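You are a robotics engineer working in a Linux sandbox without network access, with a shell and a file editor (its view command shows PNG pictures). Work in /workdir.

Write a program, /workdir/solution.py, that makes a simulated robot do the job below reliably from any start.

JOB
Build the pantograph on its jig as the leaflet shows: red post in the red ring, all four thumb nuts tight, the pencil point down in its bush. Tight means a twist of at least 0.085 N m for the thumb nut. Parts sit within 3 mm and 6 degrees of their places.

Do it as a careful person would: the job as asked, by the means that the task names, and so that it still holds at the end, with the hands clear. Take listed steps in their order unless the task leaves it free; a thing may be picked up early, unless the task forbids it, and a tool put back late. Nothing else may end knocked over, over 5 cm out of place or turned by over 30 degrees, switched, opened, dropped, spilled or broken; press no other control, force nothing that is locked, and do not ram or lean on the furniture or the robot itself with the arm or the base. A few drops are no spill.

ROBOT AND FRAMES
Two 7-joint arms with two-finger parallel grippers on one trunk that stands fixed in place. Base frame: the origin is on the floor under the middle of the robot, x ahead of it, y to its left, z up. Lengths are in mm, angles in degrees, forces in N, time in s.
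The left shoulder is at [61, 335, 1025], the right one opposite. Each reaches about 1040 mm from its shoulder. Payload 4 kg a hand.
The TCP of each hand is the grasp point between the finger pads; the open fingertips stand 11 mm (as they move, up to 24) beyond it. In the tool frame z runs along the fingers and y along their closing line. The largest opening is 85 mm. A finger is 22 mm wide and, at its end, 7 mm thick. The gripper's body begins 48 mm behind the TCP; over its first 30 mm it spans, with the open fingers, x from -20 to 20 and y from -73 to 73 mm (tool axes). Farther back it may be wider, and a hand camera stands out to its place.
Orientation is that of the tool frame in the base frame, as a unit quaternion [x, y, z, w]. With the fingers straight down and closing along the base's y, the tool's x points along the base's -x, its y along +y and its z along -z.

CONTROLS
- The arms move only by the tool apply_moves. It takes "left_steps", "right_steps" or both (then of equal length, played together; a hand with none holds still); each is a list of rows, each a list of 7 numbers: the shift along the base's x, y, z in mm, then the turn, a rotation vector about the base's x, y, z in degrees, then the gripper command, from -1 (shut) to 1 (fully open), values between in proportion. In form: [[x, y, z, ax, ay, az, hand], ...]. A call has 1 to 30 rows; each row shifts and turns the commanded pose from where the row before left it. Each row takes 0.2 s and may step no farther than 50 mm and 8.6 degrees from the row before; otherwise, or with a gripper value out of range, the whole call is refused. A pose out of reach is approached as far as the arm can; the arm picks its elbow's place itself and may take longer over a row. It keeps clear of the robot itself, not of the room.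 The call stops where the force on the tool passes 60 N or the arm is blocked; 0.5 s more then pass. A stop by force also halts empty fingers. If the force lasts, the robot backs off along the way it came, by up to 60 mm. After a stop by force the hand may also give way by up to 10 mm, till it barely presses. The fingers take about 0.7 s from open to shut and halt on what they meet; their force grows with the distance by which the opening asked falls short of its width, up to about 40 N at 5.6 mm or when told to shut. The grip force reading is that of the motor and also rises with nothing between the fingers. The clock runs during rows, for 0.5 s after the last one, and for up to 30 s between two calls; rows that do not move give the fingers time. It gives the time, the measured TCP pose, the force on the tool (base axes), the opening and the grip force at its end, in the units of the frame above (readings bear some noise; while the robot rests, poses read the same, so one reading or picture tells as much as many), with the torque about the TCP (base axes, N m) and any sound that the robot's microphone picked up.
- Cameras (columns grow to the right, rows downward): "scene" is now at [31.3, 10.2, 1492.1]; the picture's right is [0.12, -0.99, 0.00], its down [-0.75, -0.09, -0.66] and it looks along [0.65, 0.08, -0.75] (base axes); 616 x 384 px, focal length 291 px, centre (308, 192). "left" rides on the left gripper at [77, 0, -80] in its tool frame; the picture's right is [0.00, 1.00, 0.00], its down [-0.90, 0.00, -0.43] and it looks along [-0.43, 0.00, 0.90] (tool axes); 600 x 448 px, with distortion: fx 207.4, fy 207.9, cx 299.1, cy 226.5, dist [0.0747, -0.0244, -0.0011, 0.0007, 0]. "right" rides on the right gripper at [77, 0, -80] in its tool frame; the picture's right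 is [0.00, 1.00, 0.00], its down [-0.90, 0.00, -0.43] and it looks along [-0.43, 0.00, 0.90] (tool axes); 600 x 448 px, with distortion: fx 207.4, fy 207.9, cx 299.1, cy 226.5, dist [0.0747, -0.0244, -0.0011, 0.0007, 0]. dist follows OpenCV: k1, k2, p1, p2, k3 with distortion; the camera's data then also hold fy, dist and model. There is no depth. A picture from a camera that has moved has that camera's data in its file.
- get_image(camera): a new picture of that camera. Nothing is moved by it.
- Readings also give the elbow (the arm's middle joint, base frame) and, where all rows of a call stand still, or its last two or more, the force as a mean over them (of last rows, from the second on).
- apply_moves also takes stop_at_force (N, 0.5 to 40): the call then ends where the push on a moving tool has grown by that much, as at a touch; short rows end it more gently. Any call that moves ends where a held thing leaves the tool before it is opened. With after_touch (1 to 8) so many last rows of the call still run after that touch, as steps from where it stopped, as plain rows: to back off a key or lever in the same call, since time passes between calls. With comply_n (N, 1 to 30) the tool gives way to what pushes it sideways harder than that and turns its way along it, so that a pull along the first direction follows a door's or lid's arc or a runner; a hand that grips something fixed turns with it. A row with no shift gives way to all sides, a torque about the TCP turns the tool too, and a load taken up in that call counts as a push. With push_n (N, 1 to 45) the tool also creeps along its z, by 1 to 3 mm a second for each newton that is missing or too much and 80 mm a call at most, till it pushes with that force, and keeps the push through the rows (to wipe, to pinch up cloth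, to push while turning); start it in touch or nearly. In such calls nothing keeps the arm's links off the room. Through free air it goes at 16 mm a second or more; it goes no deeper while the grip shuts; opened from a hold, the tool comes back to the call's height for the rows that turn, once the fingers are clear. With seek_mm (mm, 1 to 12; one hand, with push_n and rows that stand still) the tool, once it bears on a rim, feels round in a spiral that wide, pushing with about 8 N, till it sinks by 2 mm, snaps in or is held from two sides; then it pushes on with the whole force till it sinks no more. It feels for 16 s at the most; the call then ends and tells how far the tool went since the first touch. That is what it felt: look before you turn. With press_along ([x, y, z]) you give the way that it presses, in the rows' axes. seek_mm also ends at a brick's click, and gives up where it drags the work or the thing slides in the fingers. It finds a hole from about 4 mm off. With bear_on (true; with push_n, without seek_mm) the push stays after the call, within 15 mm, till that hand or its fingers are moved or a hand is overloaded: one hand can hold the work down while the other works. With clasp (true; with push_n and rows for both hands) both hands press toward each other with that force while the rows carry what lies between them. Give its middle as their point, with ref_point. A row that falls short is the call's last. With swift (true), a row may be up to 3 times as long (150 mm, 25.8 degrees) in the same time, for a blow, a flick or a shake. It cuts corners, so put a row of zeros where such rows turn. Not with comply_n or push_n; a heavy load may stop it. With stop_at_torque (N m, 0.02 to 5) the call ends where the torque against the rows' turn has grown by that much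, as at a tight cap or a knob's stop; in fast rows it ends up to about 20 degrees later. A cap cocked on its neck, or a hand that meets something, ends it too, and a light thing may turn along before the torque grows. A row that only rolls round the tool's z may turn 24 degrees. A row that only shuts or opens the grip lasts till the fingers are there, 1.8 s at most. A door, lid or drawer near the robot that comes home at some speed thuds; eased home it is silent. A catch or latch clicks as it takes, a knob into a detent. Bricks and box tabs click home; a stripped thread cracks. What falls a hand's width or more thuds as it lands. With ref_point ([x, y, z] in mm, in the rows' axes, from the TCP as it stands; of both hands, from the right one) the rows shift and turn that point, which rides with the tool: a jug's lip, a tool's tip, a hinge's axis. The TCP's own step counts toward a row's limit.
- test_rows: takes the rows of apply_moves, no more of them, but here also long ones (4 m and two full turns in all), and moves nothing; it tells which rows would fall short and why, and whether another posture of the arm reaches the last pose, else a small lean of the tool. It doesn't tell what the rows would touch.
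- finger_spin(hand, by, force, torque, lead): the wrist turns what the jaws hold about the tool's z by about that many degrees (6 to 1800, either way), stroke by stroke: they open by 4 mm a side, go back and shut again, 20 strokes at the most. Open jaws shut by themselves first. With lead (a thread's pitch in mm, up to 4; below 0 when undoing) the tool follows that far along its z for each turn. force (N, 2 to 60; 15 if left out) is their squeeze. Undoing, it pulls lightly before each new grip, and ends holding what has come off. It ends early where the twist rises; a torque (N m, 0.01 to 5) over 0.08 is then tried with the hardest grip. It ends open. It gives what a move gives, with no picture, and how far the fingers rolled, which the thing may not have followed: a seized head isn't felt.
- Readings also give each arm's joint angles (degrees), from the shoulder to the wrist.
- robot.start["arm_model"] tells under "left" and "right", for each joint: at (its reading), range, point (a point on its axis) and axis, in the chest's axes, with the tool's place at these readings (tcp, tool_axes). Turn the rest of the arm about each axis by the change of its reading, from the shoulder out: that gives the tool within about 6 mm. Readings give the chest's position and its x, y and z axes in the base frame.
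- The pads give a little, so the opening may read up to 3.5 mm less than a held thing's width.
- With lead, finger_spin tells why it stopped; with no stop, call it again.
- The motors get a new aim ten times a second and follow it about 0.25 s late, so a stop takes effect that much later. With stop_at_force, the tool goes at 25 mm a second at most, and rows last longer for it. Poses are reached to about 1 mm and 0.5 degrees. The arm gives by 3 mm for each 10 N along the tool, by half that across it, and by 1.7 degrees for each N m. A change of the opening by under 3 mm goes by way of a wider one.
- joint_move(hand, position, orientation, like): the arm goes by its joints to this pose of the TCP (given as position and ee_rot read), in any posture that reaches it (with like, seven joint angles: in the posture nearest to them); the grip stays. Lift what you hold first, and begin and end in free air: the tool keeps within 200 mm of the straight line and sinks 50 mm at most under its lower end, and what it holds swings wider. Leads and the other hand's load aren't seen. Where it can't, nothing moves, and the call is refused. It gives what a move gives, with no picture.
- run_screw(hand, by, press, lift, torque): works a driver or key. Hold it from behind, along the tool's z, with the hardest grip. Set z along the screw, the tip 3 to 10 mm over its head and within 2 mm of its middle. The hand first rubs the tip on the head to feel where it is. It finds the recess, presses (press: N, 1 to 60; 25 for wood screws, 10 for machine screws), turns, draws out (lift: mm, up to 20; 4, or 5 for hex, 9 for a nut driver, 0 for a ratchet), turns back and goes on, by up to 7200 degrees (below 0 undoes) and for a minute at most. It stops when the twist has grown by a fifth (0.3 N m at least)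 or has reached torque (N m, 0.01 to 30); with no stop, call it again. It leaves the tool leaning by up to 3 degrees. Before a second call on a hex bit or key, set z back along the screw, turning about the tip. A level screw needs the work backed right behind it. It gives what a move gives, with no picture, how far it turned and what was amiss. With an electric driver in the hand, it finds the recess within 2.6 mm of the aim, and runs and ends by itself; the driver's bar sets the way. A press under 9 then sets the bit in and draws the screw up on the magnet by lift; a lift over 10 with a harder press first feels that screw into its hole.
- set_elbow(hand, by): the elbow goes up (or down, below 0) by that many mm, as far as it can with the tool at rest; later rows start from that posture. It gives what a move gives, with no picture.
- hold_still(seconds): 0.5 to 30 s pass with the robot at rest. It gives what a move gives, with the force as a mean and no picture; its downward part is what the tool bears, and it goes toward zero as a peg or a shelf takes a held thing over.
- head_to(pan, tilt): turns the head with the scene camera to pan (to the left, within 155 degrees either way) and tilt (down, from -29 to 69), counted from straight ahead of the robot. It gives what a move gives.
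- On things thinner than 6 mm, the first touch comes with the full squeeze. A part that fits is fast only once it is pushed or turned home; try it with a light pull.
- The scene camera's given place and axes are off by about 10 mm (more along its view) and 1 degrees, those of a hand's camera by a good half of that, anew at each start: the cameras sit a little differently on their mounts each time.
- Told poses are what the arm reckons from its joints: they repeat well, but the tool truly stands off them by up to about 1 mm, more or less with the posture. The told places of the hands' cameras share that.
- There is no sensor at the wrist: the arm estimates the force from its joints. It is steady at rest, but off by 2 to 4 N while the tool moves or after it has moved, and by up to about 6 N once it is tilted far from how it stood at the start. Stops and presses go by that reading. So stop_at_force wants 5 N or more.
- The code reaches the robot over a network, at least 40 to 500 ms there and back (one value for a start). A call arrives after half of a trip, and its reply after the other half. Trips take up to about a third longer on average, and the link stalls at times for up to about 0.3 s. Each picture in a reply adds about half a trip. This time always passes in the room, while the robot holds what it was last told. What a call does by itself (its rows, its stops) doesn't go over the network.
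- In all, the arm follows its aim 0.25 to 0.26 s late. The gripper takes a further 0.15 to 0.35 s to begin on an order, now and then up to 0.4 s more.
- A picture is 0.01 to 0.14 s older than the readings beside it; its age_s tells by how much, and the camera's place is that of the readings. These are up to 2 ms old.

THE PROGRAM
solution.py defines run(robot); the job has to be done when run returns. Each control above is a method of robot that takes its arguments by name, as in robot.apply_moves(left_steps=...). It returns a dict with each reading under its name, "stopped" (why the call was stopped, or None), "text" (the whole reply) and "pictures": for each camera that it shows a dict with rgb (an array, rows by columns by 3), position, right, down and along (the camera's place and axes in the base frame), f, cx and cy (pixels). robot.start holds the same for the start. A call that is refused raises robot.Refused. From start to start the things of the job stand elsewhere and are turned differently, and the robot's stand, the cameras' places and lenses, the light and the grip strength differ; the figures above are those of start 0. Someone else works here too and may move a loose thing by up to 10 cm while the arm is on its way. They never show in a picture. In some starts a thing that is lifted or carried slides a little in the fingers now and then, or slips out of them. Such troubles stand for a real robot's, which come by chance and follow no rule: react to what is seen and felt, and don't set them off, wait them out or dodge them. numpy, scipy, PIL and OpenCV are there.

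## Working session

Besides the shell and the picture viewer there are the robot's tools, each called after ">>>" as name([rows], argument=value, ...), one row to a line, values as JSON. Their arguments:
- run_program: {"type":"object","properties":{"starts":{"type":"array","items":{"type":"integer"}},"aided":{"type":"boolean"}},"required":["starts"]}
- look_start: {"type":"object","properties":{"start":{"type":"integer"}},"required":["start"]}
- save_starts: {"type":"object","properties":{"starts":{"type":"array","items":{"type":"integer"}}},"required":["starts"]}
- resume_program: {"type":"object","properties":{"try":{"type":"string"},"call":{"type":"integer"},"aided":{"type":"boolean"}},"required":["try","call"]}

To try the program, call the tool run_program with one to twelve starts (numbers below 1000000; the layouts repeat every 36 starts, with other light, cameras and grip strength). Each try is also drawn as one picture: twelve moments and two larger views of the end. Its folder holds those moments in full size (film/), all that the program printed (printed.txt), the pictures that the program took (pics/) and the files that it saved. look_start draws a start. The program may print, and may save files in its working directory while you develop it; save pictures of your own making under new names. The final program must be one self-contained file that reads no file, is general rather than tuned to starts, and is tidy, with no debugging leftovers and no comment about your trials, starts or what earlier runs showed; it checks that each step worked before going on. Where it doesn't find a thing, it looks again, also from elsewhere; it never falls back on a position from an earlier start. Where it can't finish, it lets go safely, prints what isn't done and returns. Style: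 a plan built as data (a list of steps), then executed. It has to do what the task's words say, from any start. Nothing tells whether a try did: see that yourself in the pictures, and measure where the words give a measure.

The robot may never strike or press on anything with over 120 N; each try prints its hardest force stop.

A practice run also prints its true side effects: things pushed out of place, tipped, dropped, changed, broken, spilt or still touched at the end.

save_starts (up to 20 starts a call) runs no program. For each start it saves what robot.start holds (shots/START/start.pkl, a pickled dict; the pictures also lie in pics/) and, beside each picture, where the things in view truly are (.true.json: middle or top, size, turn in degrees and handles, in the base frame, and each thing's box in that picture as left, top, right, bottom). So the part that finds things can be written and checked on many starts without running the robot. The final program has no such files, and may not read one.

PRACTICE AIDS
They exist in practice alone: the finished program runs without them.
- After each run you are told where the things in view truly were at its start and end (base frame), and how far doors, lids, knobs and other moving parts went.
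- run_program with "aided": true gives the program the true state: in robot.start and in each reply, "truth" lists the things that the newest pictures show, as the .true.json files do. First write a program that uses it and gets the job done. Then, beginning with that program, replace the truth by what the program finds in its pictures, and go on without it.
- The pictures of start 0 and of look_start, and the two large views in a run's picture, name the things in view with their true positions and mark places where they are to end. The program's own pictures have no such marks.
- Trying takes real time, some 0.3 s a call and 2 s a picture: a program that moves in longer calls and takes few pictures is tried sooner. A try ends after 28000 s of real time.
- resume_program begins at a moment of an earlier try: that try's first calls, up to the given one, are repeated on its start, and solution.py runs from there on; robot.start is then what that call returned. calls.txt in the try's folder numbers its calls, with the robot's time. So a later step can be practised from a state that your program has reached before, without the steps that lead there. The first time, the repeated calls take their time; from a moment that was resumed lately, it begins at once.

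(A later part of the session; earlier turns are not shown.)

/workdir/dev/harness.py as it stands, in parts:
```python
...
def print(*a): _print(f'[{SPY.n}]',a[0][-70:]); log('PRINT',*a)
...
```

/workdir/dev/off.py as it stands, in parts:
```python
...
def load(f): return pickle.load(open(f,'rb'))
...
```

View /workdir/runs/029_start114/film.png

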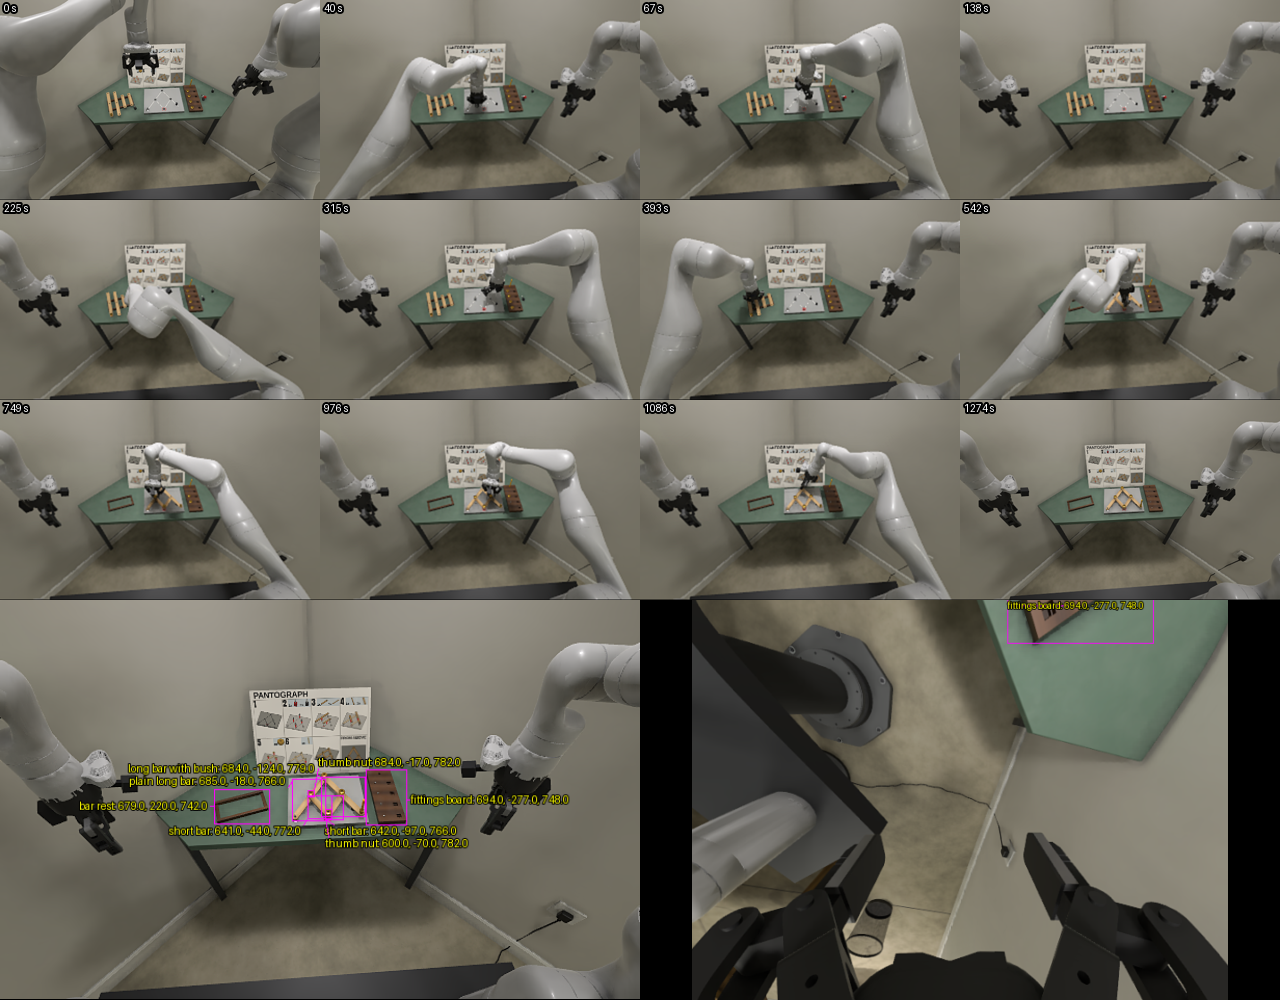

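View /workdir/m.png

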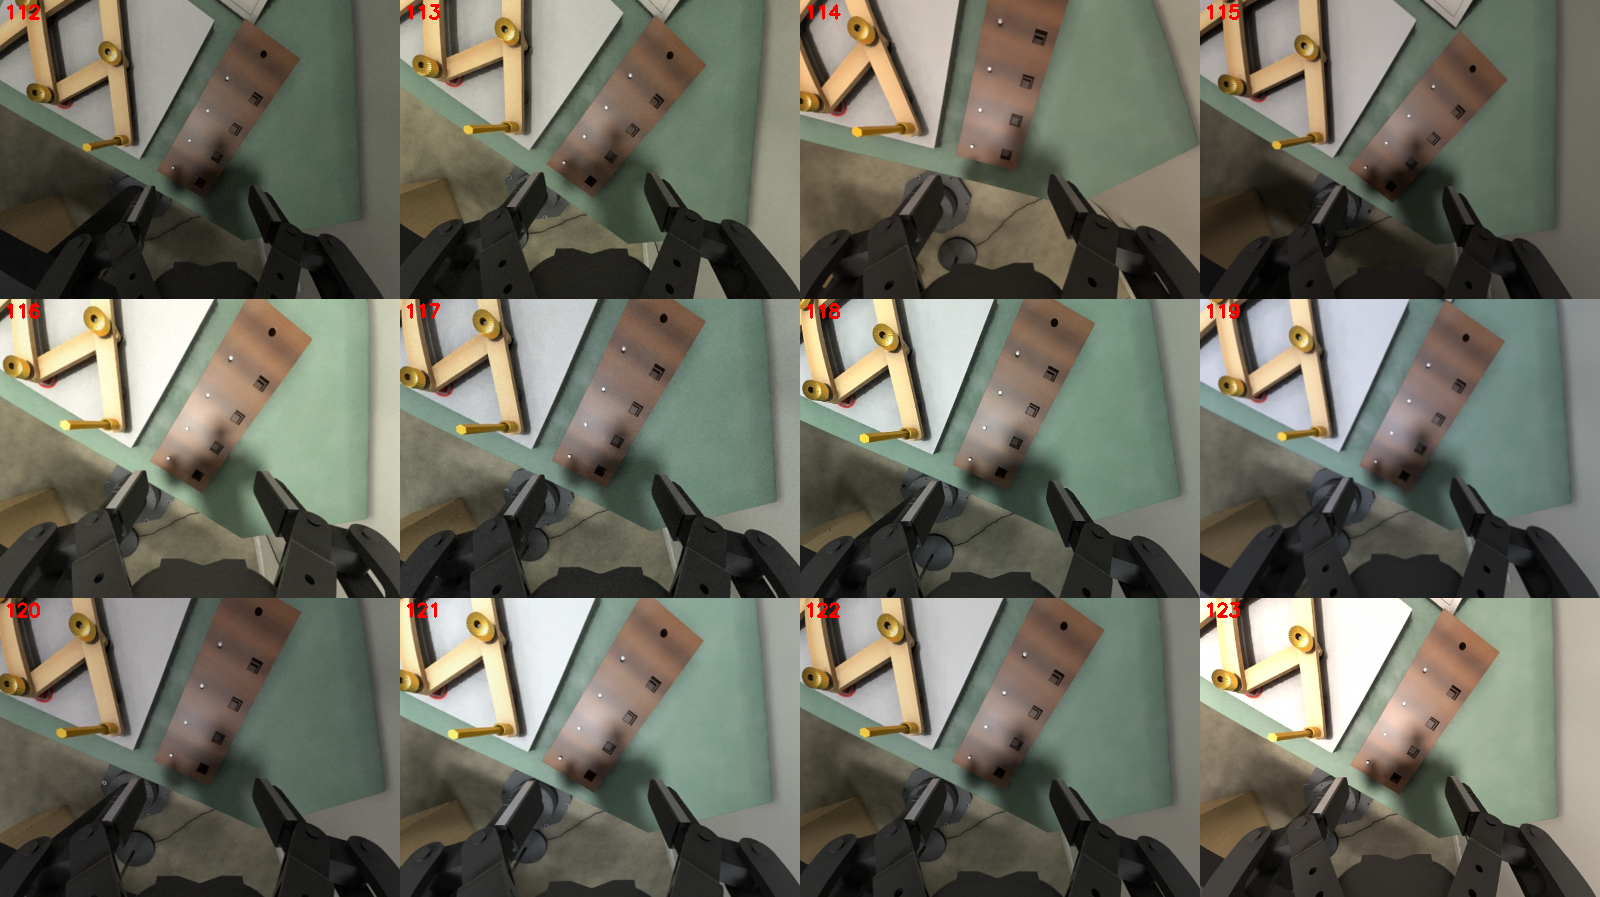

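View /workdir/redcheck.png

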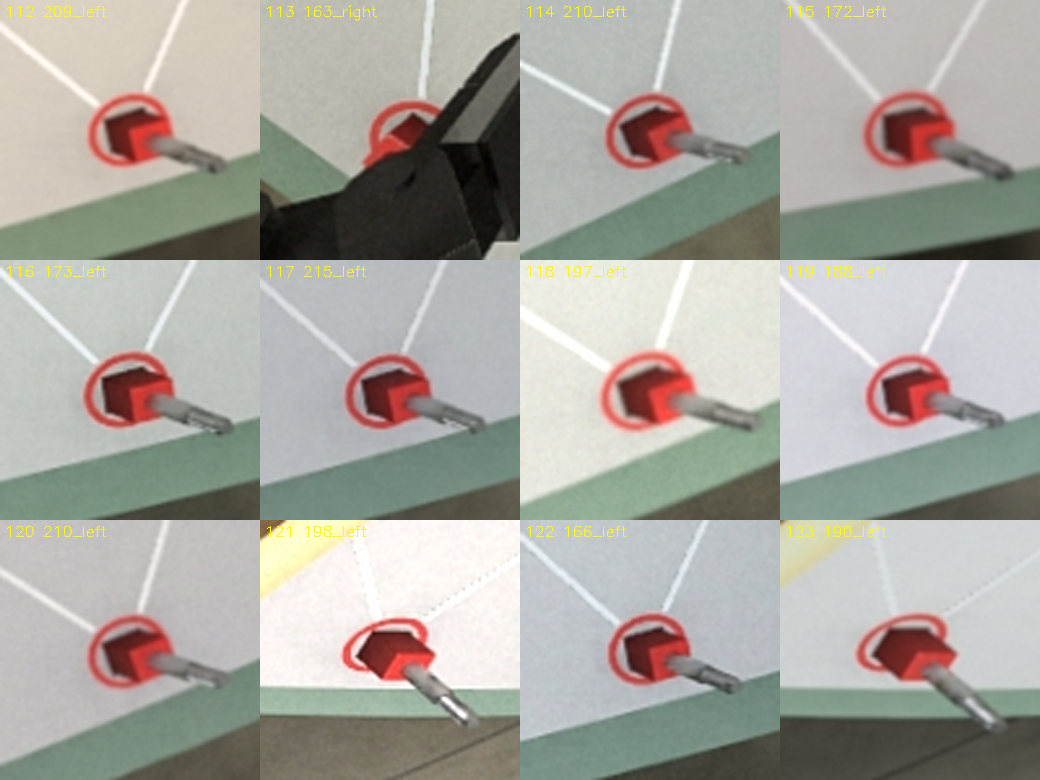

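```bash
cd /workdir; python3 - <<'EOF'
import glob, cv2, numpy as np, json
rows=[]
for f in sorted(glob.glob('runs/029_start114/pics/*_[lr]*.png'))[-14:]:
    c=json.load(open(f[:-3]+'json')); d=np.array([769,-70,782.])-c['position']
    x,y,z=d@np.array(c['right']),d@np.array(c['down']),d@np.array(c['along'])
    u,v=c['cx']+c['f']*x/z,c['cy']+c['f']*y/z
    if z>0 and 70<u<530 and 70<v<378: rows.append((f,int(u),int(v)))
t=[]
for f,u,v in rows[-4:]:
    im=cv2.resize(cv2.imread(f)[v-70:v+70,u-70:u+70],(350,350),interpolation=cv2.INTER_CUBIC); cv2.putText(im,f.split('/')[-1],(4,18),0,0.6,(0,0,255),2); t.append(im)
cv2.imwrite('m114.png',np.hstack(t))
print(sorted(glob.glob('runs/029_start114/pics/*_[lr]*.png'))[-1])
EOF
```

```text
runs/029_start114/pics/522_right.png
```

View /workdir/m114.png

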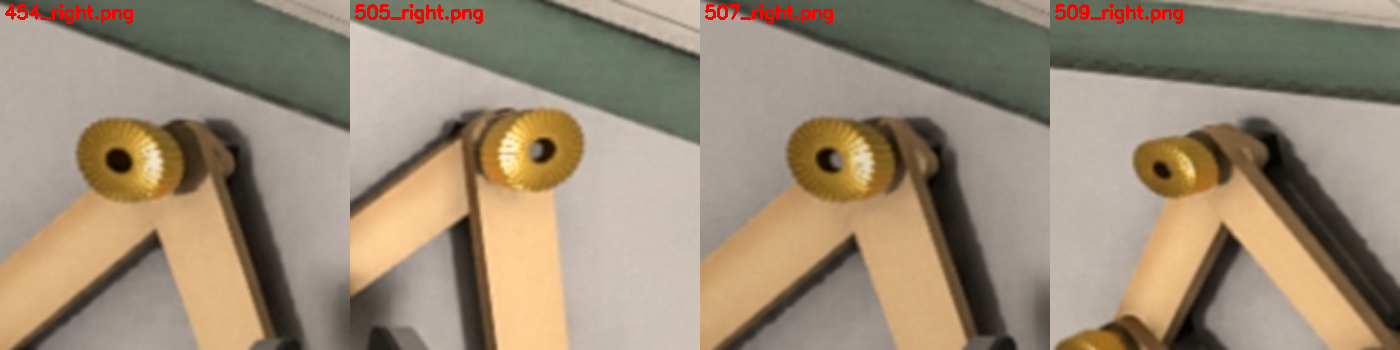

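>>> run_program(starts=[124,125,126,127,128,129,130,131,132,133,134,135])

```text
start 124: the program ran to its end; ended at 1204 s after 468 calls; force stops 0; side effects: none; picture: runs/030_start124/film.png
truly, at the start (base frame, mm): black post middle [595.0, -273.0, 758.0], turned 43.0 degrees; black post middle [800.0, -228.0, 758.0], turned -130.0 degrees; black post middle [546.0, -215.0, 758.0], turned -91.0 degrees; red tracer post middle [760.0, -228.0, 742.0], turned 148.0 degrees; plain long bar middle [667.0, 355.0, 752.0], turned -158.0 degrees; short bar middle [684.0, 312.0, 752.0], turned -158.0 degrees; short bar middle [701.0, 269.0, 752.0], turned -158.0 degrees; long bar with bush middle [657.0, 400.0, 759.0], turned -158.0 degrees; short yellow pencil middle [793.0, -138.0, 782.0], turned -90.0 degrees; thumb nut middle [594.0, -111.0, 761.0], turned -90.0 degrees; thumb nut middle [644.0, -111.0, 761.0], turned -90.0 degrees; thumb nut middle [694.0, -111.0, 761.0], turned -90.0 degrees; thumb nut middle [744.0, -111.0, 761.0], turned -90.0 degrees; fittings board middle [694.0, -136.0, 748.0], turned -90.0 degrees
truly, at the end (base frame, mm): black post middle [684.0, 18.0, 762.0], turned -3.0 degrees; black post middle [769.0, 71.0, 762.0], turned -3.0 degrees; plain long bar middle [684.0, 125.0, 766.0], turned 148.0 degrees; short bar middle [642.0, 44.0, 766.0], turned 148.0 degrees; short bar middle [641.0, 98.0, 772.0], turned -148.0 degrees; long bar with bush middle [685.0, 19.0, 779.0], turned -148.0 degrees; short yellow pencil middle [600.0, -35.0, 795.0], turned -81.0 degrees; thumb nut middle [684.0, 124.0, 782.0], turned -64.0 degrees; thumb nut middle [600.0, 71.0, 782.0], turned -90.0 degrees; thumb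 nut middle [769.0, 71.0, 782.0], turned -77.0 degrees; thumb nut middle [684.0, 18.0, 782.0], turned -78.0 degrees; bar rest middle [675.0, 333.0, 742.0], turned -68.0 degrees
The pantograph is built.

start 125: the program ran to its end; ended at 1439 s after 543 calls; force stops 0; side effects: none; picture: runs/030_start125/film.png
truly, at the start (base frame, mm): black post middle [682.0, -239.0, 758.0], turned 111.0 degrees; black post middle [734.0, -249.0, 758.0], turned 121.0 degrees; black post middle [508.0, 248.0, 758.0], turned -4.0 degrees; red tracer post middle [764.0, -155.0, 742.0], turned -64.0 degrees; plain long bar middle [623.0, 362.0, 752.0], turned 177.0 degrees; short bar middle [621.0, 316.0, 752.0], turned 177.0 degrees; short bar middle [618.0, 270.0, 752.0], turned 177.0 degrees; long bar with bush middle [634.0, 408.0, 759.0], turned 177.0 degrees; short yellow pencil middle [723.0, -138.0, 782.0], turned -90.0 degrees; thumb nut middle [524.0, -111.0, 761.0], turned -90.0 degrees; thumb nut middle [574.0, -111.0, 761.0], turned -90.0 degrees; thumb nut middle [624.0, -111.0, 761.0], turned -90.0 degrees; thumb nut middle [674.0, -111.0, 761.0], turned -90.0 degrees; fittings board middle [624.0, -136.0, 748.0], turned -90.0 degrees; bar rest middle [622.0, 339.0, 742.0], turned -93.0 degrees
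truly, at the end (base frame, mm): black post middle [614.0, 18.0, 762.0], turned -93.0 degrees; black post middle [699.0, 71.0, 762.0], turned -3.0 degrees; plain long bar middle [614.0, 125.0, 766.0], turned 148.0 degrees; short bar middle [571.0, 45.0, 766.0], turned 148.0 degrees; short bar middle [571.0, 98.0, 772.0], turned -148.0 degrees; long bar with bush middle [614.0, 19.0, 779.0], turned -148.0 degrees; short yellow pencil middle [528.0, -34.0, 795.0], turned -71.0 degrees; thumb nut middle [614.0, 124.0, 782.0], turned -62.0 degrees; thumb nut middle [529.0, 71.0, 782.0], turned -80.0 degrees; thumb nut middle [614.0, 18.0, 782.0], turned -79.0 degrees; thumb nut middle [699.0, 71.0, 782.0], turned -77.0 degrees; bar rest middle [622.0, 339.0, 742.0], turned -93.0 degrees; fittings board middle [624.0, -136.0, 748.0], turned -90.0 degrees
The pantograph is built.

start 126: the program ran to its end; ended at 858 s after 414 calls; force stops 0; side effects: none; picture: runs/030_start126/film.png
truly, at the start (base frame, mm): black post middle [530.0, -82.0, 758.0], turned 96.0 degrees; black post middle [550.0, -313.0, 758.0], turned -3.0 degrees; black post middle [618.0, -299.0, 758.0], turned 30.0 degrees; red tracer post middle [686.0, -280.0, 742.0], turned -42.0 degrees; plain long bar middle [649.0, 304.0, 752.0], turned 180.0 degrees; short bar middle [649.0, 258.0, 752.0], turned 180.0 degrees; short bar middle [649.0, 212.0, 752.0], turned 180.0 degrees; long bar with bush middle [694.0, 441.0, 745.0], turned -45.0 degrees; short yellow pencil middle [776.0, -219.0, 782.0], turned -96.0 degrees; thumb nut middle [581.0, -172.0, 761.0], turned -96.0 degrees; thumb nut middle [631.0, -177.0, 761.0], turned -96.0 degrees; thumb nut middle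 [681.0, -182.0, 761.0], turned -96.0 degrees; thumb nut middle [730.0, -187.0, 761.0], turned -96.0 degrees; fittings board middle [678.0, -207.0, 748.0], turned -96.0 degrees; bar rest middle [649.0, 281.0, 742.0], turned -90.0 degrees; leaflet middle [884.0, 71.0, 868.0], turned -90.0 degrees
truly, at the end (base frame, mm): black post middle [734.0, 36.0, 762.0], turned 90.0 degrees; black post middle [649.0, 89.0, 762.0], turned 0.0 degrees; black post middle [649.0, -17.0, 762.0], turned 0.0 degrees; red tracer post middle [565.0, 36.0, 762.0], turned -180.0 degrees; plain long bar middle [649.0, 89.0, 766.0], turned 148.0 degrees; short bar middle [606.0, 10.0, 766.0], turned 148.0 degrees; short bar middle [607.0, 62.0, 772.0], turned -147.0 degrees; long bar with bush middle [769.0, 409.0, 745.0], turned -49.0 degrees; short yellow pencil middle [776.0, -219.0, 782.0], turned -96.0 degrees; thumb nut middle [581.0, -172.0, 761.0], turned -96.0 degrees; thumb nut middle [631.0, -177.0, 761.0], turned -96.0 degrees; thumb nut middle [681.0, -182.0, 761.0], turned -96.0 degrees; thumb nut middle [730.0, -187.0, 761.0], turned -96.0 degrees; bar rest middle [649.0, 281.0, 742.0], turned -90.0 degrees; fittings board middle [678.0, -207.0, 748.0], turned -96.0 degrees
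Trying to lay the long bar with the bush on the far post and the right post: the long bar with the bush is no longer where it was.
Trying to lay the long bar with the bush on the far post and the right post: the long bar with the bush had to be shoved into the open first.
Trying to lay the long bar with the bush on the far post and the right post: the fingers did not come down as they should at the long bar with the bush.
Trying to lay the long bar with the bush on the far post and the right post: the fingers did not come down as they should at the long bar with the bush.
Trying to lay the long bar with the bush on the far post and the right post: no loose long bar with the bush is to be seen.
Trying to lay the long bar with the bush on the far post and the right post: there is no room to grip the long bar with the bush.
Trying to lay the long bar with the bush on the far post and the right post: the long bar with the bush had to be shoved into the open first.
Trying to lay the long bar with the bush on the far post and the right post: the fingers did not come down as they should at the long bar with the bush.
Not done: lay the long bar with the bush on the far post and the right post; screw a thumb nut tight on the ring post; screw a thumb nut tight on the left post; screw a thumb nut tight on the right post; screw a thumb nut tight on the far post; set the pencil in the bush, point down.

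start 127: the program ran to its end; ended at 1213 s after 468 calls; force stops 0; side effects: none; picture: runs/030_start127/film.png
truly, at the start (base frame, mm): black post middle [574.0, -89.0, 758.0], turned 30.0 degrees; black post middle [594.0, -260.0, 742.0], turned 114.0 degrees; black post middle [574.0, -279.0, 758.0], turned 102.0 degrees; red tracer post middle [552.0, -226.0, 742.0], turned 86.0 degrees; plain long bar middle [681.0, 384.0, 752.0], turned -158.0 degrees; short bar middle [698.0, 341.0, 752.0], turned -158.0 degrees; short bar middle [715.0, 299.0, 752.0], turned -158.0 degrees; long bar with bush middle [671.0, 429.0, 759.0], turned -158.0 degrees; short yellow pencil middle [813.0, -181.0, 782.0], turned -101.0 degrees; thumb nut middle [623.0, -117.0, 761.0], turned -101.0 degrees; thumb nut middle [672.0, -126.0, 761.0], turned -101.0 degrees; thumb nut middle [721.0, -136.0, 761.0], turned -101.0 degrees; thumb nut middle [770.0, -145.0, 761.0], turned -101.0 degrees; fittings board middle [716.0, -160.0, 748.0], turned -101.0 degrees
truly, at the end (base frame, mm): black post middle [769.0, 71.0, 762.0], turned 87.0 degrees; black post middle [684.0, 18.0, 762.0], turned -93.0 degrees; plain long bar middle [684.0, 124.0, 766.0], turned 148.0 degrees; short bar middle [642.0, 45.0, 766.0], turned 148.0 degrees; short bar middle [641.0, 98.0, 772.0], turned -148.0 degrees; long bar with bush middle [685.0, 18.0, 779.0], turned -148.0 degrees; short yellow pencil middle [600.0, -36.0, 795.0], turned -82.0 degrees; thumb nut middle [600.0, 71.0, 782.0], turned -91.0 degrees; thumb nut middle [684.0, 124.0, 782.0], turned -89.0 degrees; thumb nut middle [684.0, 18.0, 782.0], turned -87.0 degrees; thumb nut middle [769.0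, 71.0, 782.0], turned -89.0 degrees; bar rest middle [690.0, 362.0, 742.0], turned -68.0 degrees
The pantograph is built.

start 128: the program ran to its end; ended at 1350 s after 501 calls; force stops 0; side effects: none; picture: runs/030_start128/film.png
truly, at the start (base frame, mm): black post middle [513.0, -131.0, 742.0], turned 130.0 degrees; black post middle [784.0, -256.0, 758.0], turned 134.0 degrees; black post middle [523.0, -186.0, 758.0], turned 82.0 degrees; red tracer post middle [722.0, -285.0, 742.0], turned -84.0 degrees; plain long bar middle [659.0, 340.0, 752.0], turned -172.0 degrees; short bar middle [666.0, 295.0, 752.0], turned -172.0 degrees; short bar middle [672.0, 249.0, 752.0], turned -172.0 degrees; long bar with bush middle [661.0, 387.0, 759.0], turned -172.0 degrees; short yellow pencil middle [758.0, -173.0, 782.0], turned -90.0 degrees; thumb nut middle [559.0, -146.0, 761.0], turned -90.0 degrees; thumb nut middle [609.0, -146.0, 761.0], turned -90.0 degrees; thumb nut middle [659.0, -146.0, 761.0], turned -90.0 degrees; thumb nut middle [709.0, -146.0, 761.0], turned -90.0 degrees; fittings board middle [659.0, -171.0, 748.0], turned -90.0 degrees
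truly, at the end (base frame, mm): black post middle [649.0, -17.0, 762.0], turned 177.0 degrees; black post middle [734.0, 36.0, 762.0], turned 87.0 degrees; plain long bar middle [649.0, 89.0, 766.0], turned 148.0 degrees; short bar middle [606.0, 9.0, 766.0], turned 148.0 degrees; short bar middle [606.0, 63.0, 772.0], turned -148.0 degrees; long bar with bush middle [649.0, -17.0, 779.0], turned -148.0 degrees; short yellow pencil middle [564.0, -71.0, 795.0], turned -79.0 degrees; thumb nut middle [649.0, 89.0, 782.0], turned -66.0 degrees; thumb nut middle [734.0, 36.0, 782.0], turned -76.0 degrees; thumb nut middle [649.0, -17.0, 782.0], turned -80.0 degrees; thumb nut middle [564.0, 36.0, 782.0], turned -78.0 degrees; bar rest middle [662.0, 318.0, 742.0], turned -82.0 degrees; fittings board middle [659.0, -171.0, 748.0], turned -90.0 degrees
The pantograph is built.

start 129: the program ran to its end; ended at 1349 s after 510 calls; force stops 0; side effects: none; picture: runs/030_start129/film.png
truly, at the start (base frame, mm): black post middle [805.0, -316.0, 758.0], turned -121.0 degrees; black post middle [582.0, -337.0, 758.0], turned 19.0 degrees; black post middle [558.0, -222.0, 758.0], turned 150.0 degrees; red tracer post middle [597.0, -291.0, 742.0], turned -113.0 degrees; plain long bar middle [688.0, 290.0, 752.0], turned -175.0 degrees; short bar middle [692.0, 244.0, 752.0], turned -175.0 degrees; short bar middle [695.0, 198.0, 752.0], turned -175.0 degrees; long bar with bush middle [692.0, 336.0, 759.0], turned -175.0 degrees; short yellow pencil middle [793.0, -208.0, 782.0], turned -90.0 degrees; thumb nut middle [595.0, -181.0, 761.0], turned -90.0 degrees; thumb nut middle [645.0, -181.0, 761.0], turned -90.0 degrees; thumb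 nut middle [695.0, -181.0, 761.0], turned -90.0 degrees; thumb nut middle [745.0, -181.0, 761.0], turned -90.0 degrees; fittings board middle [695.0, -206.0, 748.0], turned -90.0 degrees; bar rest middle [690.0, 267.0, 742.0], turned -85.0 degrees
truly, at the end (base frame, mm): black post middle [684.0, -52.0, 762.0], turned -3.0 degrees; black post middle [769.0, 1.0, 762.0], turned 177.0 degrees; plain long bar middle [684.0, 54.0, 766.0], turned 148.0 degrees; short bar middle [642.0, -26.0, 766.0], turned 148.0 degrees; short bar middle [642.0, 27.0, 772.0], turned -148.0 degrees; long bar with bush middle [684.0, -52.0, 779.0], turned -148.0 degrees; short yellow pencil middle [600.0, -106.0, 795.0], turned -63.0 degrees; thumb nut middle [600.0, 1.0, 782.0], turned -78.0 degrees; thumb nut middle [684.0, 54.0, 782.0], turned -77.0 degrees; thumb nut middle [684.0, -52.0, 782.0], turned -79.0 degrees; thumb nut middle [769.0, 1.0, 782.0], turned -79.0 degrees; bar rest middle [690.0, 267.0, 742.0], turned -85.0 degrees; fittings board middle [694.0, -206.0, 748.0], turned -90.0 degrees
The pantograph is built.

start 130: the program ran to its end; ended at 1415 s after 500 calls; force stops 0; side effects: none; picture: runs/030_start130/film.png
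truly, at the start (base frame, mm): black post middle [734.0, -228.0, 758.0], turned 81.0 degrees; black post middle [627.0, -269.0, 758.0], turned -170.0 degrees; black post middle [804.0, -194.0, 758.0], turned 132.0 degrees; red tracer post middle [567.0, -69.0, 742.0], turned -179.0 degrees; plain long bar middle [691.0, 353.0, 752.0], turned -171.0 degrees; short bar middle [699.0, 307.0, 752.0], turned -171.0 degrees; short bar middle [707.0, 262.0, 752.0], turned -171.0 degrees; long bar with bush middle [692.0, 399.0, 759.0], turned -171.0 degrees; short yellow pencil middle [788.0, -139.0, 782.0], turned -93.0 degrees; thumb nut middle [591.0, -102.0, 761.0], turned -93.0 degrees; thumb nut middle [641.0, -105.0, 761.0], turned -93.0 degrees; thumb nut middle [691.0, -107.0, 761.0], turned -93.0 degrees; thumb nut middle [741.0, -110.0, 761.0], turned -93.0 degrees; bar rest middle [695.0, 330.0, 742.0], turned -81.0 degrees; fittings board middle [690.0, -132.0, 748.0], turned -93.0 degrees
truly, at the end (base frame, mm): black post middle [684.0, 124.0, 762.0], turned 87.0 degrees; plain long bar middle [684.0, 124.0, 766.0], turned 148.0 degrees; short bar middle [642.0, 44.0, 766.0], turned 148.0 degrees; short bar middle [641.0, 98.0, 772.0], turned -148.0 degrees; long bar with bush middle [684.0, 18.0, 779.0], turned -148.0 degrees; short yellow pencil middle [599.0, -35.0, 795.0], turned -80.0 degrees; thumb nut middle [684.0, 124.0, 782.0], turned -66.0 degrees; thumb nut middle [769.0, 71.0, 782.0], turned -79.0 degrees; thumb nut middle [600.0, 71.0, 782.0], turned -80.0 degrees; thumb nut middle [684.0, 18.0, 782.0], turned -80.0 degrees; bar rest middle [695.0, 330.0, 742.0], turned -81.0 degrees
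Trying to set the pencil in the bush, point down: the pencil is no longer where it was.
The pantograph is built.

start 131: the program ran to its end; ended at 1606 s after 552 calls; force stops 0; side effects: none; picture: runs/030_start131/film.png
truly, at the start (base frame, mm): black post middle [631.0, -249.0, 758.0], turned 147.0 degrees; black post middle [733.0, -274.0, 758.0], turned -173.0 degrees; black post middle [561.0, -86.0, 758.0], turned 35.0 degrees; red tracer post middle [809.0, -264.0, 742.0], turned 174.0 degrees; plain long bar middle [701.0, 384.0, 752.0], turned -169.0 degrees; short bar middle [710.0, 339.0, 752.0], turned -169.0 degrees; short bar middle [719.0, 293.0, 752.0], turned -169.0 degrees; long bar with bush middle [700.0, 430.0, 759.0], turned -169.0 degrees; short yellow pencil middle [787.0, -195.0, 782.0], turned -108.0 degrees; thumb nut middle [607.0, -107.0, 761.0], turned -108.0 degrees; thumb nut middle [654.0, -122.0, 761.0], turned -108.0 degrees; thumb nut middle [702.0, -138.0, 761.0], turned -108.0 degrees; thumb nut middle [749.0, -154.0, 761.0], turned -108.0 degrees; fittings board middle [694.0, -162.0, 748.0], turned -108.0 degrees
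truly, at the end (base frame, mm): black post middle [684.0, 18.0, 762.0], turned 87.0 degrees; black post middle [769.0, 71.0, 762.0], turned 87.0 degrees; plain long bar middle [684.0, 125.0, 766.0], turned 148.0 degrees; short bar middle [642.0, 45.0, 766.0], turned 149.0 degrees; short bar middle [642.0, 98.0, 772.0], turned -148.0 degrees; long bar with bush middle [684.0, 18.0, 779.0], turned -148.0 degrees; short yellow pencil middle [599.0, -34.0, 795.0], turned -94.0 degrees; thumb nut middle [684.0, 124.0, 782.0], turned -82.0 degrees; thumb nut middle [684.0, 18.0, 782.0], turned -97.0 degrees; thumb nut middle [600.0, 71.0, 782.0], turned -97.0 degrees; thumb nut middle [769.0, 71.0, 782.0], turned -96.0 degrees; bar rest middle [706.0, 363.0, 742.0], turned -79.0 degrees
Trying to set a black post in the left pocket: stopped in row 7 (right hand): the held thing left the tool; the commanded pose is now the measured one.
The pantograph is built.

start 132: the program ran to its end; ended at 1405 s after 516 calls; force stops 0; side effects: none; picture: runs/030_start132/film.png
truly, at the start (base frame, mm): black post middle [592.0, -176.0, 758.0], turned 108.0 degrees; black post middle [838.0, -333.0, 758.0], turned -3.0 degrees; black post middle [666.0, -389.0, 758.0], turned -162.0 degrees; red tracer post middle [626.0, -347.0, 742.0], turned -71.0 degrees; plain long bar middle [727.0, 266.0, 752.0], turned 172.0 degrees; short bar middle [721.0, 220.0, 752.0], turned 172.0 degrees; short bar middle [715.0, 175.0, 752.0], turned 172.0 degrees; long bar with bush middle [741.0, 310.0, 759.0], turned 172.0 degrees; short yellow pencil middle [829.0, -244.0, 782.0], turned -90.0 degrees; thumb nut middle [630.0, -217.0, 761.0], turned -90.0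 degrees; thumb nut middle [680.0, -217.0, 761.0], turned -90.0 degrees; thumb nut middle [730.0, -217.0, 761.0], turned -90.0 degrees; thumb nut middle [780.0, -217.0, 761.0], turned -90.0 degrees; fittings board middle [730.0, -242.0, 748.0], turned -90.0 degrees; bar rest middle [724.0, 243.0, 742.0], turned -98.0 degrees
truly, at the end (base frame, mm): black post middle [720.0, 18.0, 762.0], turned 87.0 degrees; black post middle [720.0, -88.0, 762.0], turned 87.0 degrees; black post middle [805.0, -35.0, 762.0], turned -93.0 degrees; red tracer post middle [635.0, -35.0, 762.0], turned 177.0 degrees; plain long bar middle [719.0, 18.0, 766.0], turned 148.0 degrees; short bar middle [677.0, -61.0, 766.0], turned 148.0 degrees; short bar middle [677.0, -8.0, 772.0], turned -148.0 degrees; long bar with bush middle [720.0, -87.0, 779.0], turned -148.0 degrees; thumb nut middle [805.0, -35.0, 782.0], turned -124.0 degrees; thumb nut middle [635.0, -35.0, 782.0], turned -76.0 degrees; thumb nut middle [720.0, -88.0, 782.0], turned -93.0 degrees; thumb nut middle [720.0, 18.0, 782.0], turned -77.0 degrees; bar rest middle [724.0, 243.0, 742.0], turned -98.0 degrees; fittings board middle [730.0, -242.0, 748.0], turned -90.0 degrees
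The pantograph is built.

start 133: the program ran to its end; ended at 1486 s after 513 calls; force stops 0; side effects: none; picture: runs/030_start133/film.png
truly, at the start (base frame, mm): black post middle [550.0, -103.0, 758.0], turned 0.0 degrees; black post middle [621.0, -323.0, 758.0], turned 88.0 degrees; black post middle [762.0, -226.0, 758.0], turned 40.0 degrees; red tracer post middle [744.0, -272.0, 742.0], turned 74.0 degrees; plain long bar middle [663.0, 340.0, 752.0], turned -178.0 degrees; short bar middle [665.0, 294.0, 752.0], turned -178.0 degrees; short bar middle [666.0, 248.0, 752.0], turned -178.0 degrees; long bar with bush middle [669.0, 386.0, 759.0], turned -178.0 degrees; short yellow pencil middle [754.0, -172.0, 782.0], turned -85.0 degrees; thumb nut middle [554.0, -160.0, 761.0], turned -86.0 degrees; thumb nut middle [603.0, -157.0, 761.0], turned -86.0 degrees; thumb nut middle [653.0, -153.0, 761.0], turned -86.0 degrees; thumb nut middle [703.0, -149.0, 761.0], turned -86.0 degrees; bar rest middle [664.0, 317.0, 742.0], turned -88.0 degrees; fittings board middle [655.0, -178.0, 748.0], turned -86.0 degrees; leaflet middle [884.0, 71.0, 868.0], turned -90.0 degrees
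truly, at the end (base frame, mm): black post middle [734.0, 36.0, 762.0], turned 87.0 degrees; black post middle [649.0, -17.0, 762.0], turned -93.0 degrees; plain long bar middle [649.0, 89.0, 766.0], turned 148.0 degrees; short bar middle [606.0, 9.0, 766.0], turned 148.0 degrees; short bar middle [606.0, 62.0, 772.0], turned -148.0 degrees; long bar with bush middle [649.0, -17.0, 779.0], turned -148.0 degrees; short yellow pencil middle [564.0, -70.0, 795.0], turned -116.0 degrees; thumb nut middle [649.0, 89.0, 782.0], turned -60.0 degrees; thumb nut middle [734.0, 36.0, 782.0], turned -70.0 degrees; thumb nut middle [564.0, 36.0, 782.0], turned -77.0 degrees; thumb nut middle [649.0, -17.0, 782.0], turned -77.0 degrees; bar rest middle [664.0, 317.0, 742.0], turned -88.0 degrees; fittings board middle [655.0, -178.0, 748.0], turned -86.0 degrees
The pantograph is built.

start 134: the program ran to its end; ended at 1247 s after 445 calls; force stops 0; side effects: none; picture: runs/030_start134/film.png
truly, at the start (base frame, mm): black post middle [556.0, -1.0, 758.0], turned 129.0 degrees; black post middle [803.0, -215.0, 758.0], turned -77.0 degrees; black post middle [571.0, -260.0, 758.0], turned 128.0 degrees; red tracer post middle [611.0, -227.0, 742.0], turned 154.0 degrees; plain long bar middle [676.0, 366.0, 752.0], turned -158.0 degrees; short bar middle [694.0, 323.0, 752.0], turned -158.0 degrees; short bar middle [711.0, 281.0, 752.0], turned -158.0 degrees; long bar with bush middle [666.0, 411.0, 759.0], turned -158.0 degrees; short yellow pencil middle [781.0, -141.0, 782.0], turned -96.0 degrees; thumb nut middle [586.0, -94.0, 761.0], turned -96.0 degrees; thumb nut middle [636.0, -99.0, 761.0], turned -96.0 degrees; thumb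 nut middle [685.0, -104.0, 761.0], turned -96.0 degrees; thumb nut middle [735.0, -109.0, 761.0], turned -96.0 degrees; fittings board middle [683.0, -129.0, 748.0], turned -96.0 degrees
truly, at the end (base frame, mm): black post middle [684.0, 18.0, 762.0], turned -93.0 degrees; black post middle [769.0, 71.0, 762.0], turned 177.0 degrees; plain long bar middle [685.0, 125.0, 766.0], turned 148.0 degrees; short bar middle [642.0, 45.0, 766.0], turned 148.0 degrees; short bar middle [642.0, 98.0, 772.0], turned -148.0 degrees; long bar with bush middle [684.0, 19.0, 779.0], turned -148.0 degrees; short yellow pencil middle [599.0, -34.0, 795.0], turned -82.0 degrees; thumb nut middle [600.0, 71.0, 782.0], turned -113.0 degrees; thumb nut middle [684.0, 124.0, 782.0], turned -85.0 degrees; thumb nut middle [769.0, 71.0, 782.0], turned -81.0 degrees; thumb nut middle [684.0, 18.0, 782.0], turned -84.0 degrees; bar rest middle [685.0, 345.0, 742.0], turned -68.0 degrees
The pantograph is built.

start 135: the program ran to its end; ended at 1216 s after 454 calls; force stops 0; side effects: none; picture: runs/030_start135/film.png
truly, at the start (base frame, mm): black post middle [728.0, -180.0, 758.0], turned -127.0 degrees; black post middle [776.0, -189.0, 758.0], turned -72.0 degrees; black post middle [807.0, -150.0, 758.0], turned 49.0 degrees; red tracer post middle [573.0, -167.0, 742.0], turned -20.0 degrees; plain long bar middle [706.0, 452.0, 752.0], turned 167.0 degrees; short bar middle [696.0, 408.0, 752.0], turned 167.0 degrees; short bar middle [686.0, 363.0, 752.0], turned 167.0 degrees; long bar with bush middle [724.0, 496.0, 759.0], turned 167.0 degrees; short yellow pencil middle [782.0, -68.0, 782.0], turned -92.0 degrees; thumb nut middle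 [584.0, -33.0, 761.0], turned -92.0 degrees; thumb nut middle [634.0, -35.0, 761.0], turned -92.0 degrees; thumb nut middle [684.0, -37.0, 761.0], turned -92.0 degrees; thumb nut middle [734.0, -39.0, 761.0], turned -92.0 degrees; fittings board middle [683.0, -62.0, 748.0], turned -92.0 degrees
truly, at the end (base frame, mm): black post middle [769.0, 142.0, 762.0], turned -93.0 degrees; black post middle [684.0, 89.0, 762.0], turned -93.0 degrees; plain long bar middle [684.0, 196.0, 766.0], turned 148.0 degrees; short bar middle [642.0, 169.0, 772.0], turned -148.0 degrees; short bar middle [642.0, 116.0, 766.0], turned 148.0 degrees; long bar with bush middle [685.0, 89.0, 779.0], turned -148.0 degrees; short yellow pencil middle [600.0, 36.0, 795.0], turned -79.0 degrees; thumb nut middle [684.0, 195.0, 782.0], turned -82.0 degrees; thumb nut middle [600.0, 142.0, 782.0], turned -69.0 degrees; thumb nut middle [684.0, 89.0, 782.0], turned -80.0 degrees; thumb nut middle [769.0, 142.0, 782.0], turned -83.0 degrees; bar rest middle [701.0, 430.0, 742.0], turned -103.0 degrees
The pantograph is built.
```

View /workdir/runs/030_start126/film.png

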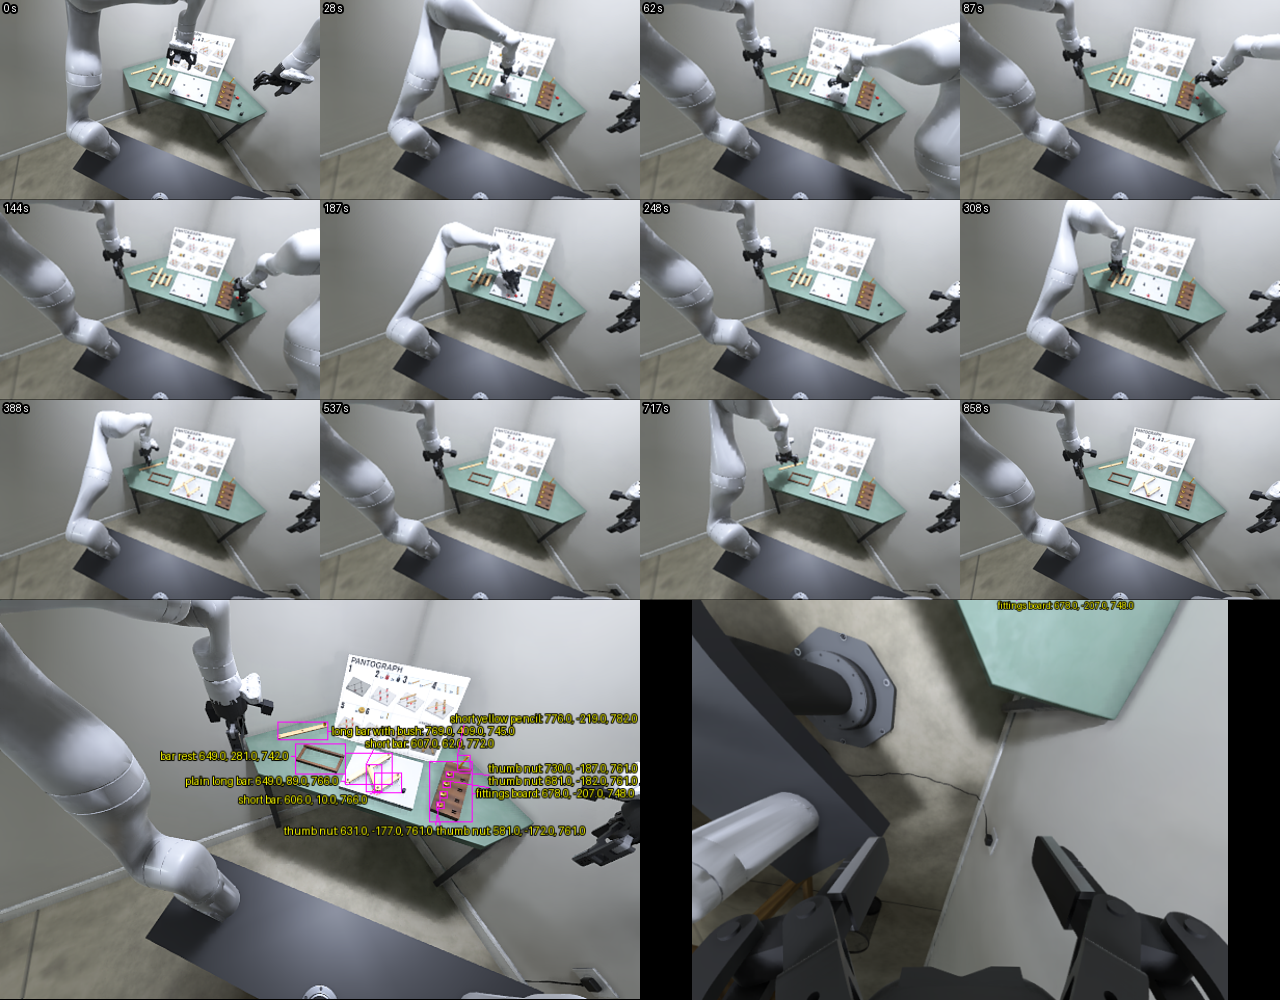

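```bash
cd /workdir; ls runs/030_start126/pics | grep png | tail -n +60 | tr '\n' ' '; echo; awk 'NR>=195 {printf "%s:%s:%s ", $1, $2, substr($4,1,5)}' runs/030_start126/calls.txt; echo; cat src/e_room.py
```

```text
250_right.png 252_right.png 254_right.png 256_right.png 258_right.png 260_right.png 270_left.png 272_left.png 274_left.png 277_left.png 279_left.png 281_left.png 284_right.png 287_right.png 289_right.png 291_right.png 293_right.png 295_right.png 304_left.png 306_left.png 308_left.png 310_left.png 312_left.png 314_left.png 318_right.png 320_right.png 322_right.png 324_right.png 326_right.png 328_right.png 337_left.png 339_left.png 341_left.png 343_left.png 345_left.png 347_left.png 351_right.png 353_right.png 355_right.png 357_right.png 359_right.png 361_right.png 365_right.png 367_right.png 370_right.png 372_right.png 374_right.png 376_right.png 378_right.png 380_right.png 383_left.png 385_left.png 387_left.png 389_left.png 394_left.png 396_left.png 398_left.png 400_left.png 402_left.png 404_left.png 407_right.png 409_right.png 411_right.png 413_right.png 415_right.png 417_right.png 427_left.png 429_left.png 431_left.png 433_left.png 435_left.png 438_left.png 441_right.png 443_right.png 446_right.png 448_right.png 450_right.png 452_right.png 
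195:388.1:apply 196:388.1:get_i 197:391.4:apply 198:391.5:get_i 199:392.3:apply 200:393.5:apply 201:396.7:apply 202:396.8:get_i 203:399.6:apply 204:399.6:get_i 205:402.4:apply 206:402.5:get_i 207:404.5:apply 208:404.6:get_i 209:406.6:apply 210:406.7:get_i 211:408.6:apply 212:408.7:get_i 213:411.4:apply 214:415.3:apply 215:415.4:get_i 216:417.2:apply 217:417.3:get_i 218:419.4:apply 219:419.4:get_i 220:421.5:apply 221:421.5:get_i 222:423.6:apply 223:423.6:get_i 224:425.5:apply 225:425.5:get_i 226:457.3:apply 227:460.9:apply 228:462.4:apply 229:466.5:apply 230:468.0:apply 231:469.6:apply 232:471.2:apply 233:474.7:apply 234:474.7:get_i 235:477.6:apply 236:477.6:get_i 237:480.3:apply 238:480.4:get_i 239:482.5:apply 240:482.5:get_i 241:484.6:apply 242:484.6:get_i 243:486.5:apply 244:486.6:get_i 245:489.9:apply 246:493.7:apply 247:493.7:get_i 248:495.0:set_e 249:496.8:apply 250:496.9:get_i 251:499.0:apply 252:499.2:get_i 253:501.3:apply 254:501.4:get_i 255:503.4:apply 256:503.5:get_i 257:505.4:apply 258:505.4:get_i 259:536.9:apply 260:540.6:apply 261:541.7:apply 262:545.5:apply 263:547.4:apply 264:548.9:apply 265:552.6:apply 266:552.6:get_i 267:555.5:apply 268:555.6:get_i 269:558.4:apply 270:558.5:get_i 271:560.6:apply 272:560.6:get_i 273:562.7:apply 274:562.8:get_i 275:564.6:apply 276:564.7:get_i 277:567.3:apply 278:571.4:apply 279:571.5:get_i 280:573.3:apply 281:573.4:get_i 282:575.4:apply 283:575.5:get_i 284:577.5:apply 285:577.6:get_i 286:579.6:apply 287:579.7:get_i 288:581.5:apply 289:581.6:get_i 290:599.9:apply 291:603.7:apply 292:604.8:apply 293:608.6:apply 294:610.6:apply 295:612.2:apply 296:615.9:apply 297:615.9:get_i 298:618.8:apply 299:618.8:get_i 300:621.4:apply 301:621.5:get_i 302:623.5:apply 303:623.5:get_i 304:625.6:apply 305:625.7:get_i 306:627.6:apply 307:627.6:get_i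 308:630.5:apply 309:634.3:apply 310:634.4:get_i 311:636.2:apply 312:636.3:get_i 313:638.3:apply 314:638.4:get_i 315:640.4:apply 316:640.5:get_i 317:642.5:apply 318:642.6:get_i 319:644.4:apply 320:644.5:get_i 321:660.5:apply 322:661.2:apply 323:664.1:apply 324:664.1:get_i 325:667.0:apply 326:667.0:get_i 327:669.0:apply 328:669.1:get_i 329:671.0:apply 330:671.0:get_i 331:673.1:apply 332:673.1:get_i 333:675.2:apply 334:675.4:get_i 335:677.5:apply 336:677.6:get_i 337:679.4:apply 338:679.5:get_i 339:683.1:apply 340:686.9:apply 341:687.0:get_i 342:689.0:apply 343:689.1:get_i 344:691.1:apply 345:691.2:get_i 346:693.1:apply 347:693.1:get_i 348:716.7:apply 349:717.5:apply 350:720.3:apply 351:720.4:get_i 352:723.2:apply 353:723.3:get_i 354:726.0:apply 355:726.0:get_i 356:728.1:apply 357:728.2:get_i 358:730.2:apply 359:730.3:get_i 360:732.2:apply 361:732.2:get_i 362:734.9:apply 363:738.9:apply 364:738.9:get_i 365:740.8:apply 366:740.9:get_i 367:742.9:apply 368:743.0:get_i 369:745.0:apply 370:745.1:get_i 371:747.2:apply 372:747.2:get_i 373:749.1:apply 374:749.1:get_i 375:768.1:apply 376:771.7:apply 377:772.8:apply 378:776.8:apply 379:778.4:apply 380:780.2:apply 381:781.8:apply 382:785.6:apply 383:785.6:get_i 384:788.5:apply 385:788.6:get_i 386:791.2:apply 387:791.2:get_i 388:793.2:apply 389:793.3:get_i 390:795.4:apply 391:795.4:get_i 392:796.8:set_e 393:798.5:apply 394:798.6:get_i 395:801.9:apply 396:805.7:apply 397:805.7:get_i 398:807.6:apply 399:807.6:get_i 400:809.7:apply 401:809.9:get_i 402:812.0:apply 403:812.0:get_i 404:814.1:apply 405:814.2:get_i 406:816.0:apply 407:816.1:get_i 408:841.5:apply 409:845.4:apply 410:846.7:apply 411:850.5:apply 412:852.1:apply 413:853.6:apply 414:858.0:apply 
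# ---------------------------------------------------------------- room for the hand

@lru_cache(maxsize=None)
def hand_points(gap):
    """Points on the fingers, and points on the rest of the hand."""
    solids = hand_shape(gap).solids
    fingers, body = Shape(*solids[:4]), Shape(*solids[4:])
    grid = np.mgrid[-60:105:13, -78:79:13, -150:0:13].reshape(3, -1).T
    distance = body.distance(grid)
    return fingers.cloud[fingers.cloud[:, 2] > -3], np.vstack([body.cloud, grid[(distance > -6) & (distance < 0)]])


class Terrain:
    """The heights of the room and of some things in it, as seen from above."""

    LOW, SIZE, UNIT = np.array([-200, -650]), np.array([650, 1350]), 0.1

    def __init__(self, things, ground=None):
        self.heights = np.full(self.SIZE, -7000, np.int16) if ground is None else ground.heights.copy()
        self.widened = {0: self.heights}
        for thing in things:
            cells = self.cells(thing.cloud)
            (x0, y0), (x1, y1) = cells.min(0), cells.max(0) + 1
            for x in range(x0, x1, 32):
                strip = self.heights[x:min(x + 32, x1), y0:y1]
                places = np.indices(strip.shape).reshape(2, -1).T + [x, y0] + self.LOW
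                strip[:] = np.maximum(strip, (thing.heights(places) / self.UNIT).round().reshape(strip.shape))

    def cells(self, points):
        return (points[..., :2] - self.LOW + 0.5).astype(np.int32).clip(0, self.SIZE - 1)

    def headroom(self, points, *margins):
        """How far the lowest of the points is above the terrain, with all in it widened by each margin."""
        cells = self.cells(points) @ np.array([self.SIZE[1], 1], np.int32)
        for margin in set(margins) - set(self.widened):
            disc = np.hypot(*np.indices((2 * margin + 1,) * 2) - margin) < margin + 0.5
            self.widened[margin] = cv2.dilate(self.heights, disc.astype(np.uint8))
        return [(points[..., 2] - self.widened[margin].take(cells) * self.UNIT).min(-1) for margin in margins]

    def crowding(self, poses, gap):
        """A cost for each pose of the hand: zero with room all round, infinite where it would touch."""
        fingers, body = hand_points(gap)
        cost = np.full(len(poses), np.inf)
        for chunk in np.array_split(np.arange(len(poses)), len(poses) // 500 + 1):
            tight, snug, easy = self.headroom(carry(poses[chunk], fingers), 1, 3, 5)
            cost_so_far = (snug < 0.6) + 0.4 * (easy < 0.6) + ramp(tight, 2, 0.6) / 2
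            chunk, cost_so_far = chunk[tight > 0.6], cost_so_far[tight > 0.6]
            tight, snug, easy = self.headroom(carry(poses[chunk], body), 4, 8, 15)
            cost[chunk] = np.where(tight > 2, cost_so_far + 3 * (snug < 3) + (easy < 8), np.inf)
        return cost

    def shortfall(self, poses, points, margin):
        """How much higher each pose would have to be for points that ride with the hand to pass with a margin."""
        return 8 - self.headroom(carry(poses, points), margin)[0]


@lru_cache(maxsize=None)
def bare_room():
    return Terrain([DESK, JIG, LEAFLET, *JIG_FITTINGS, *WALLS])
```

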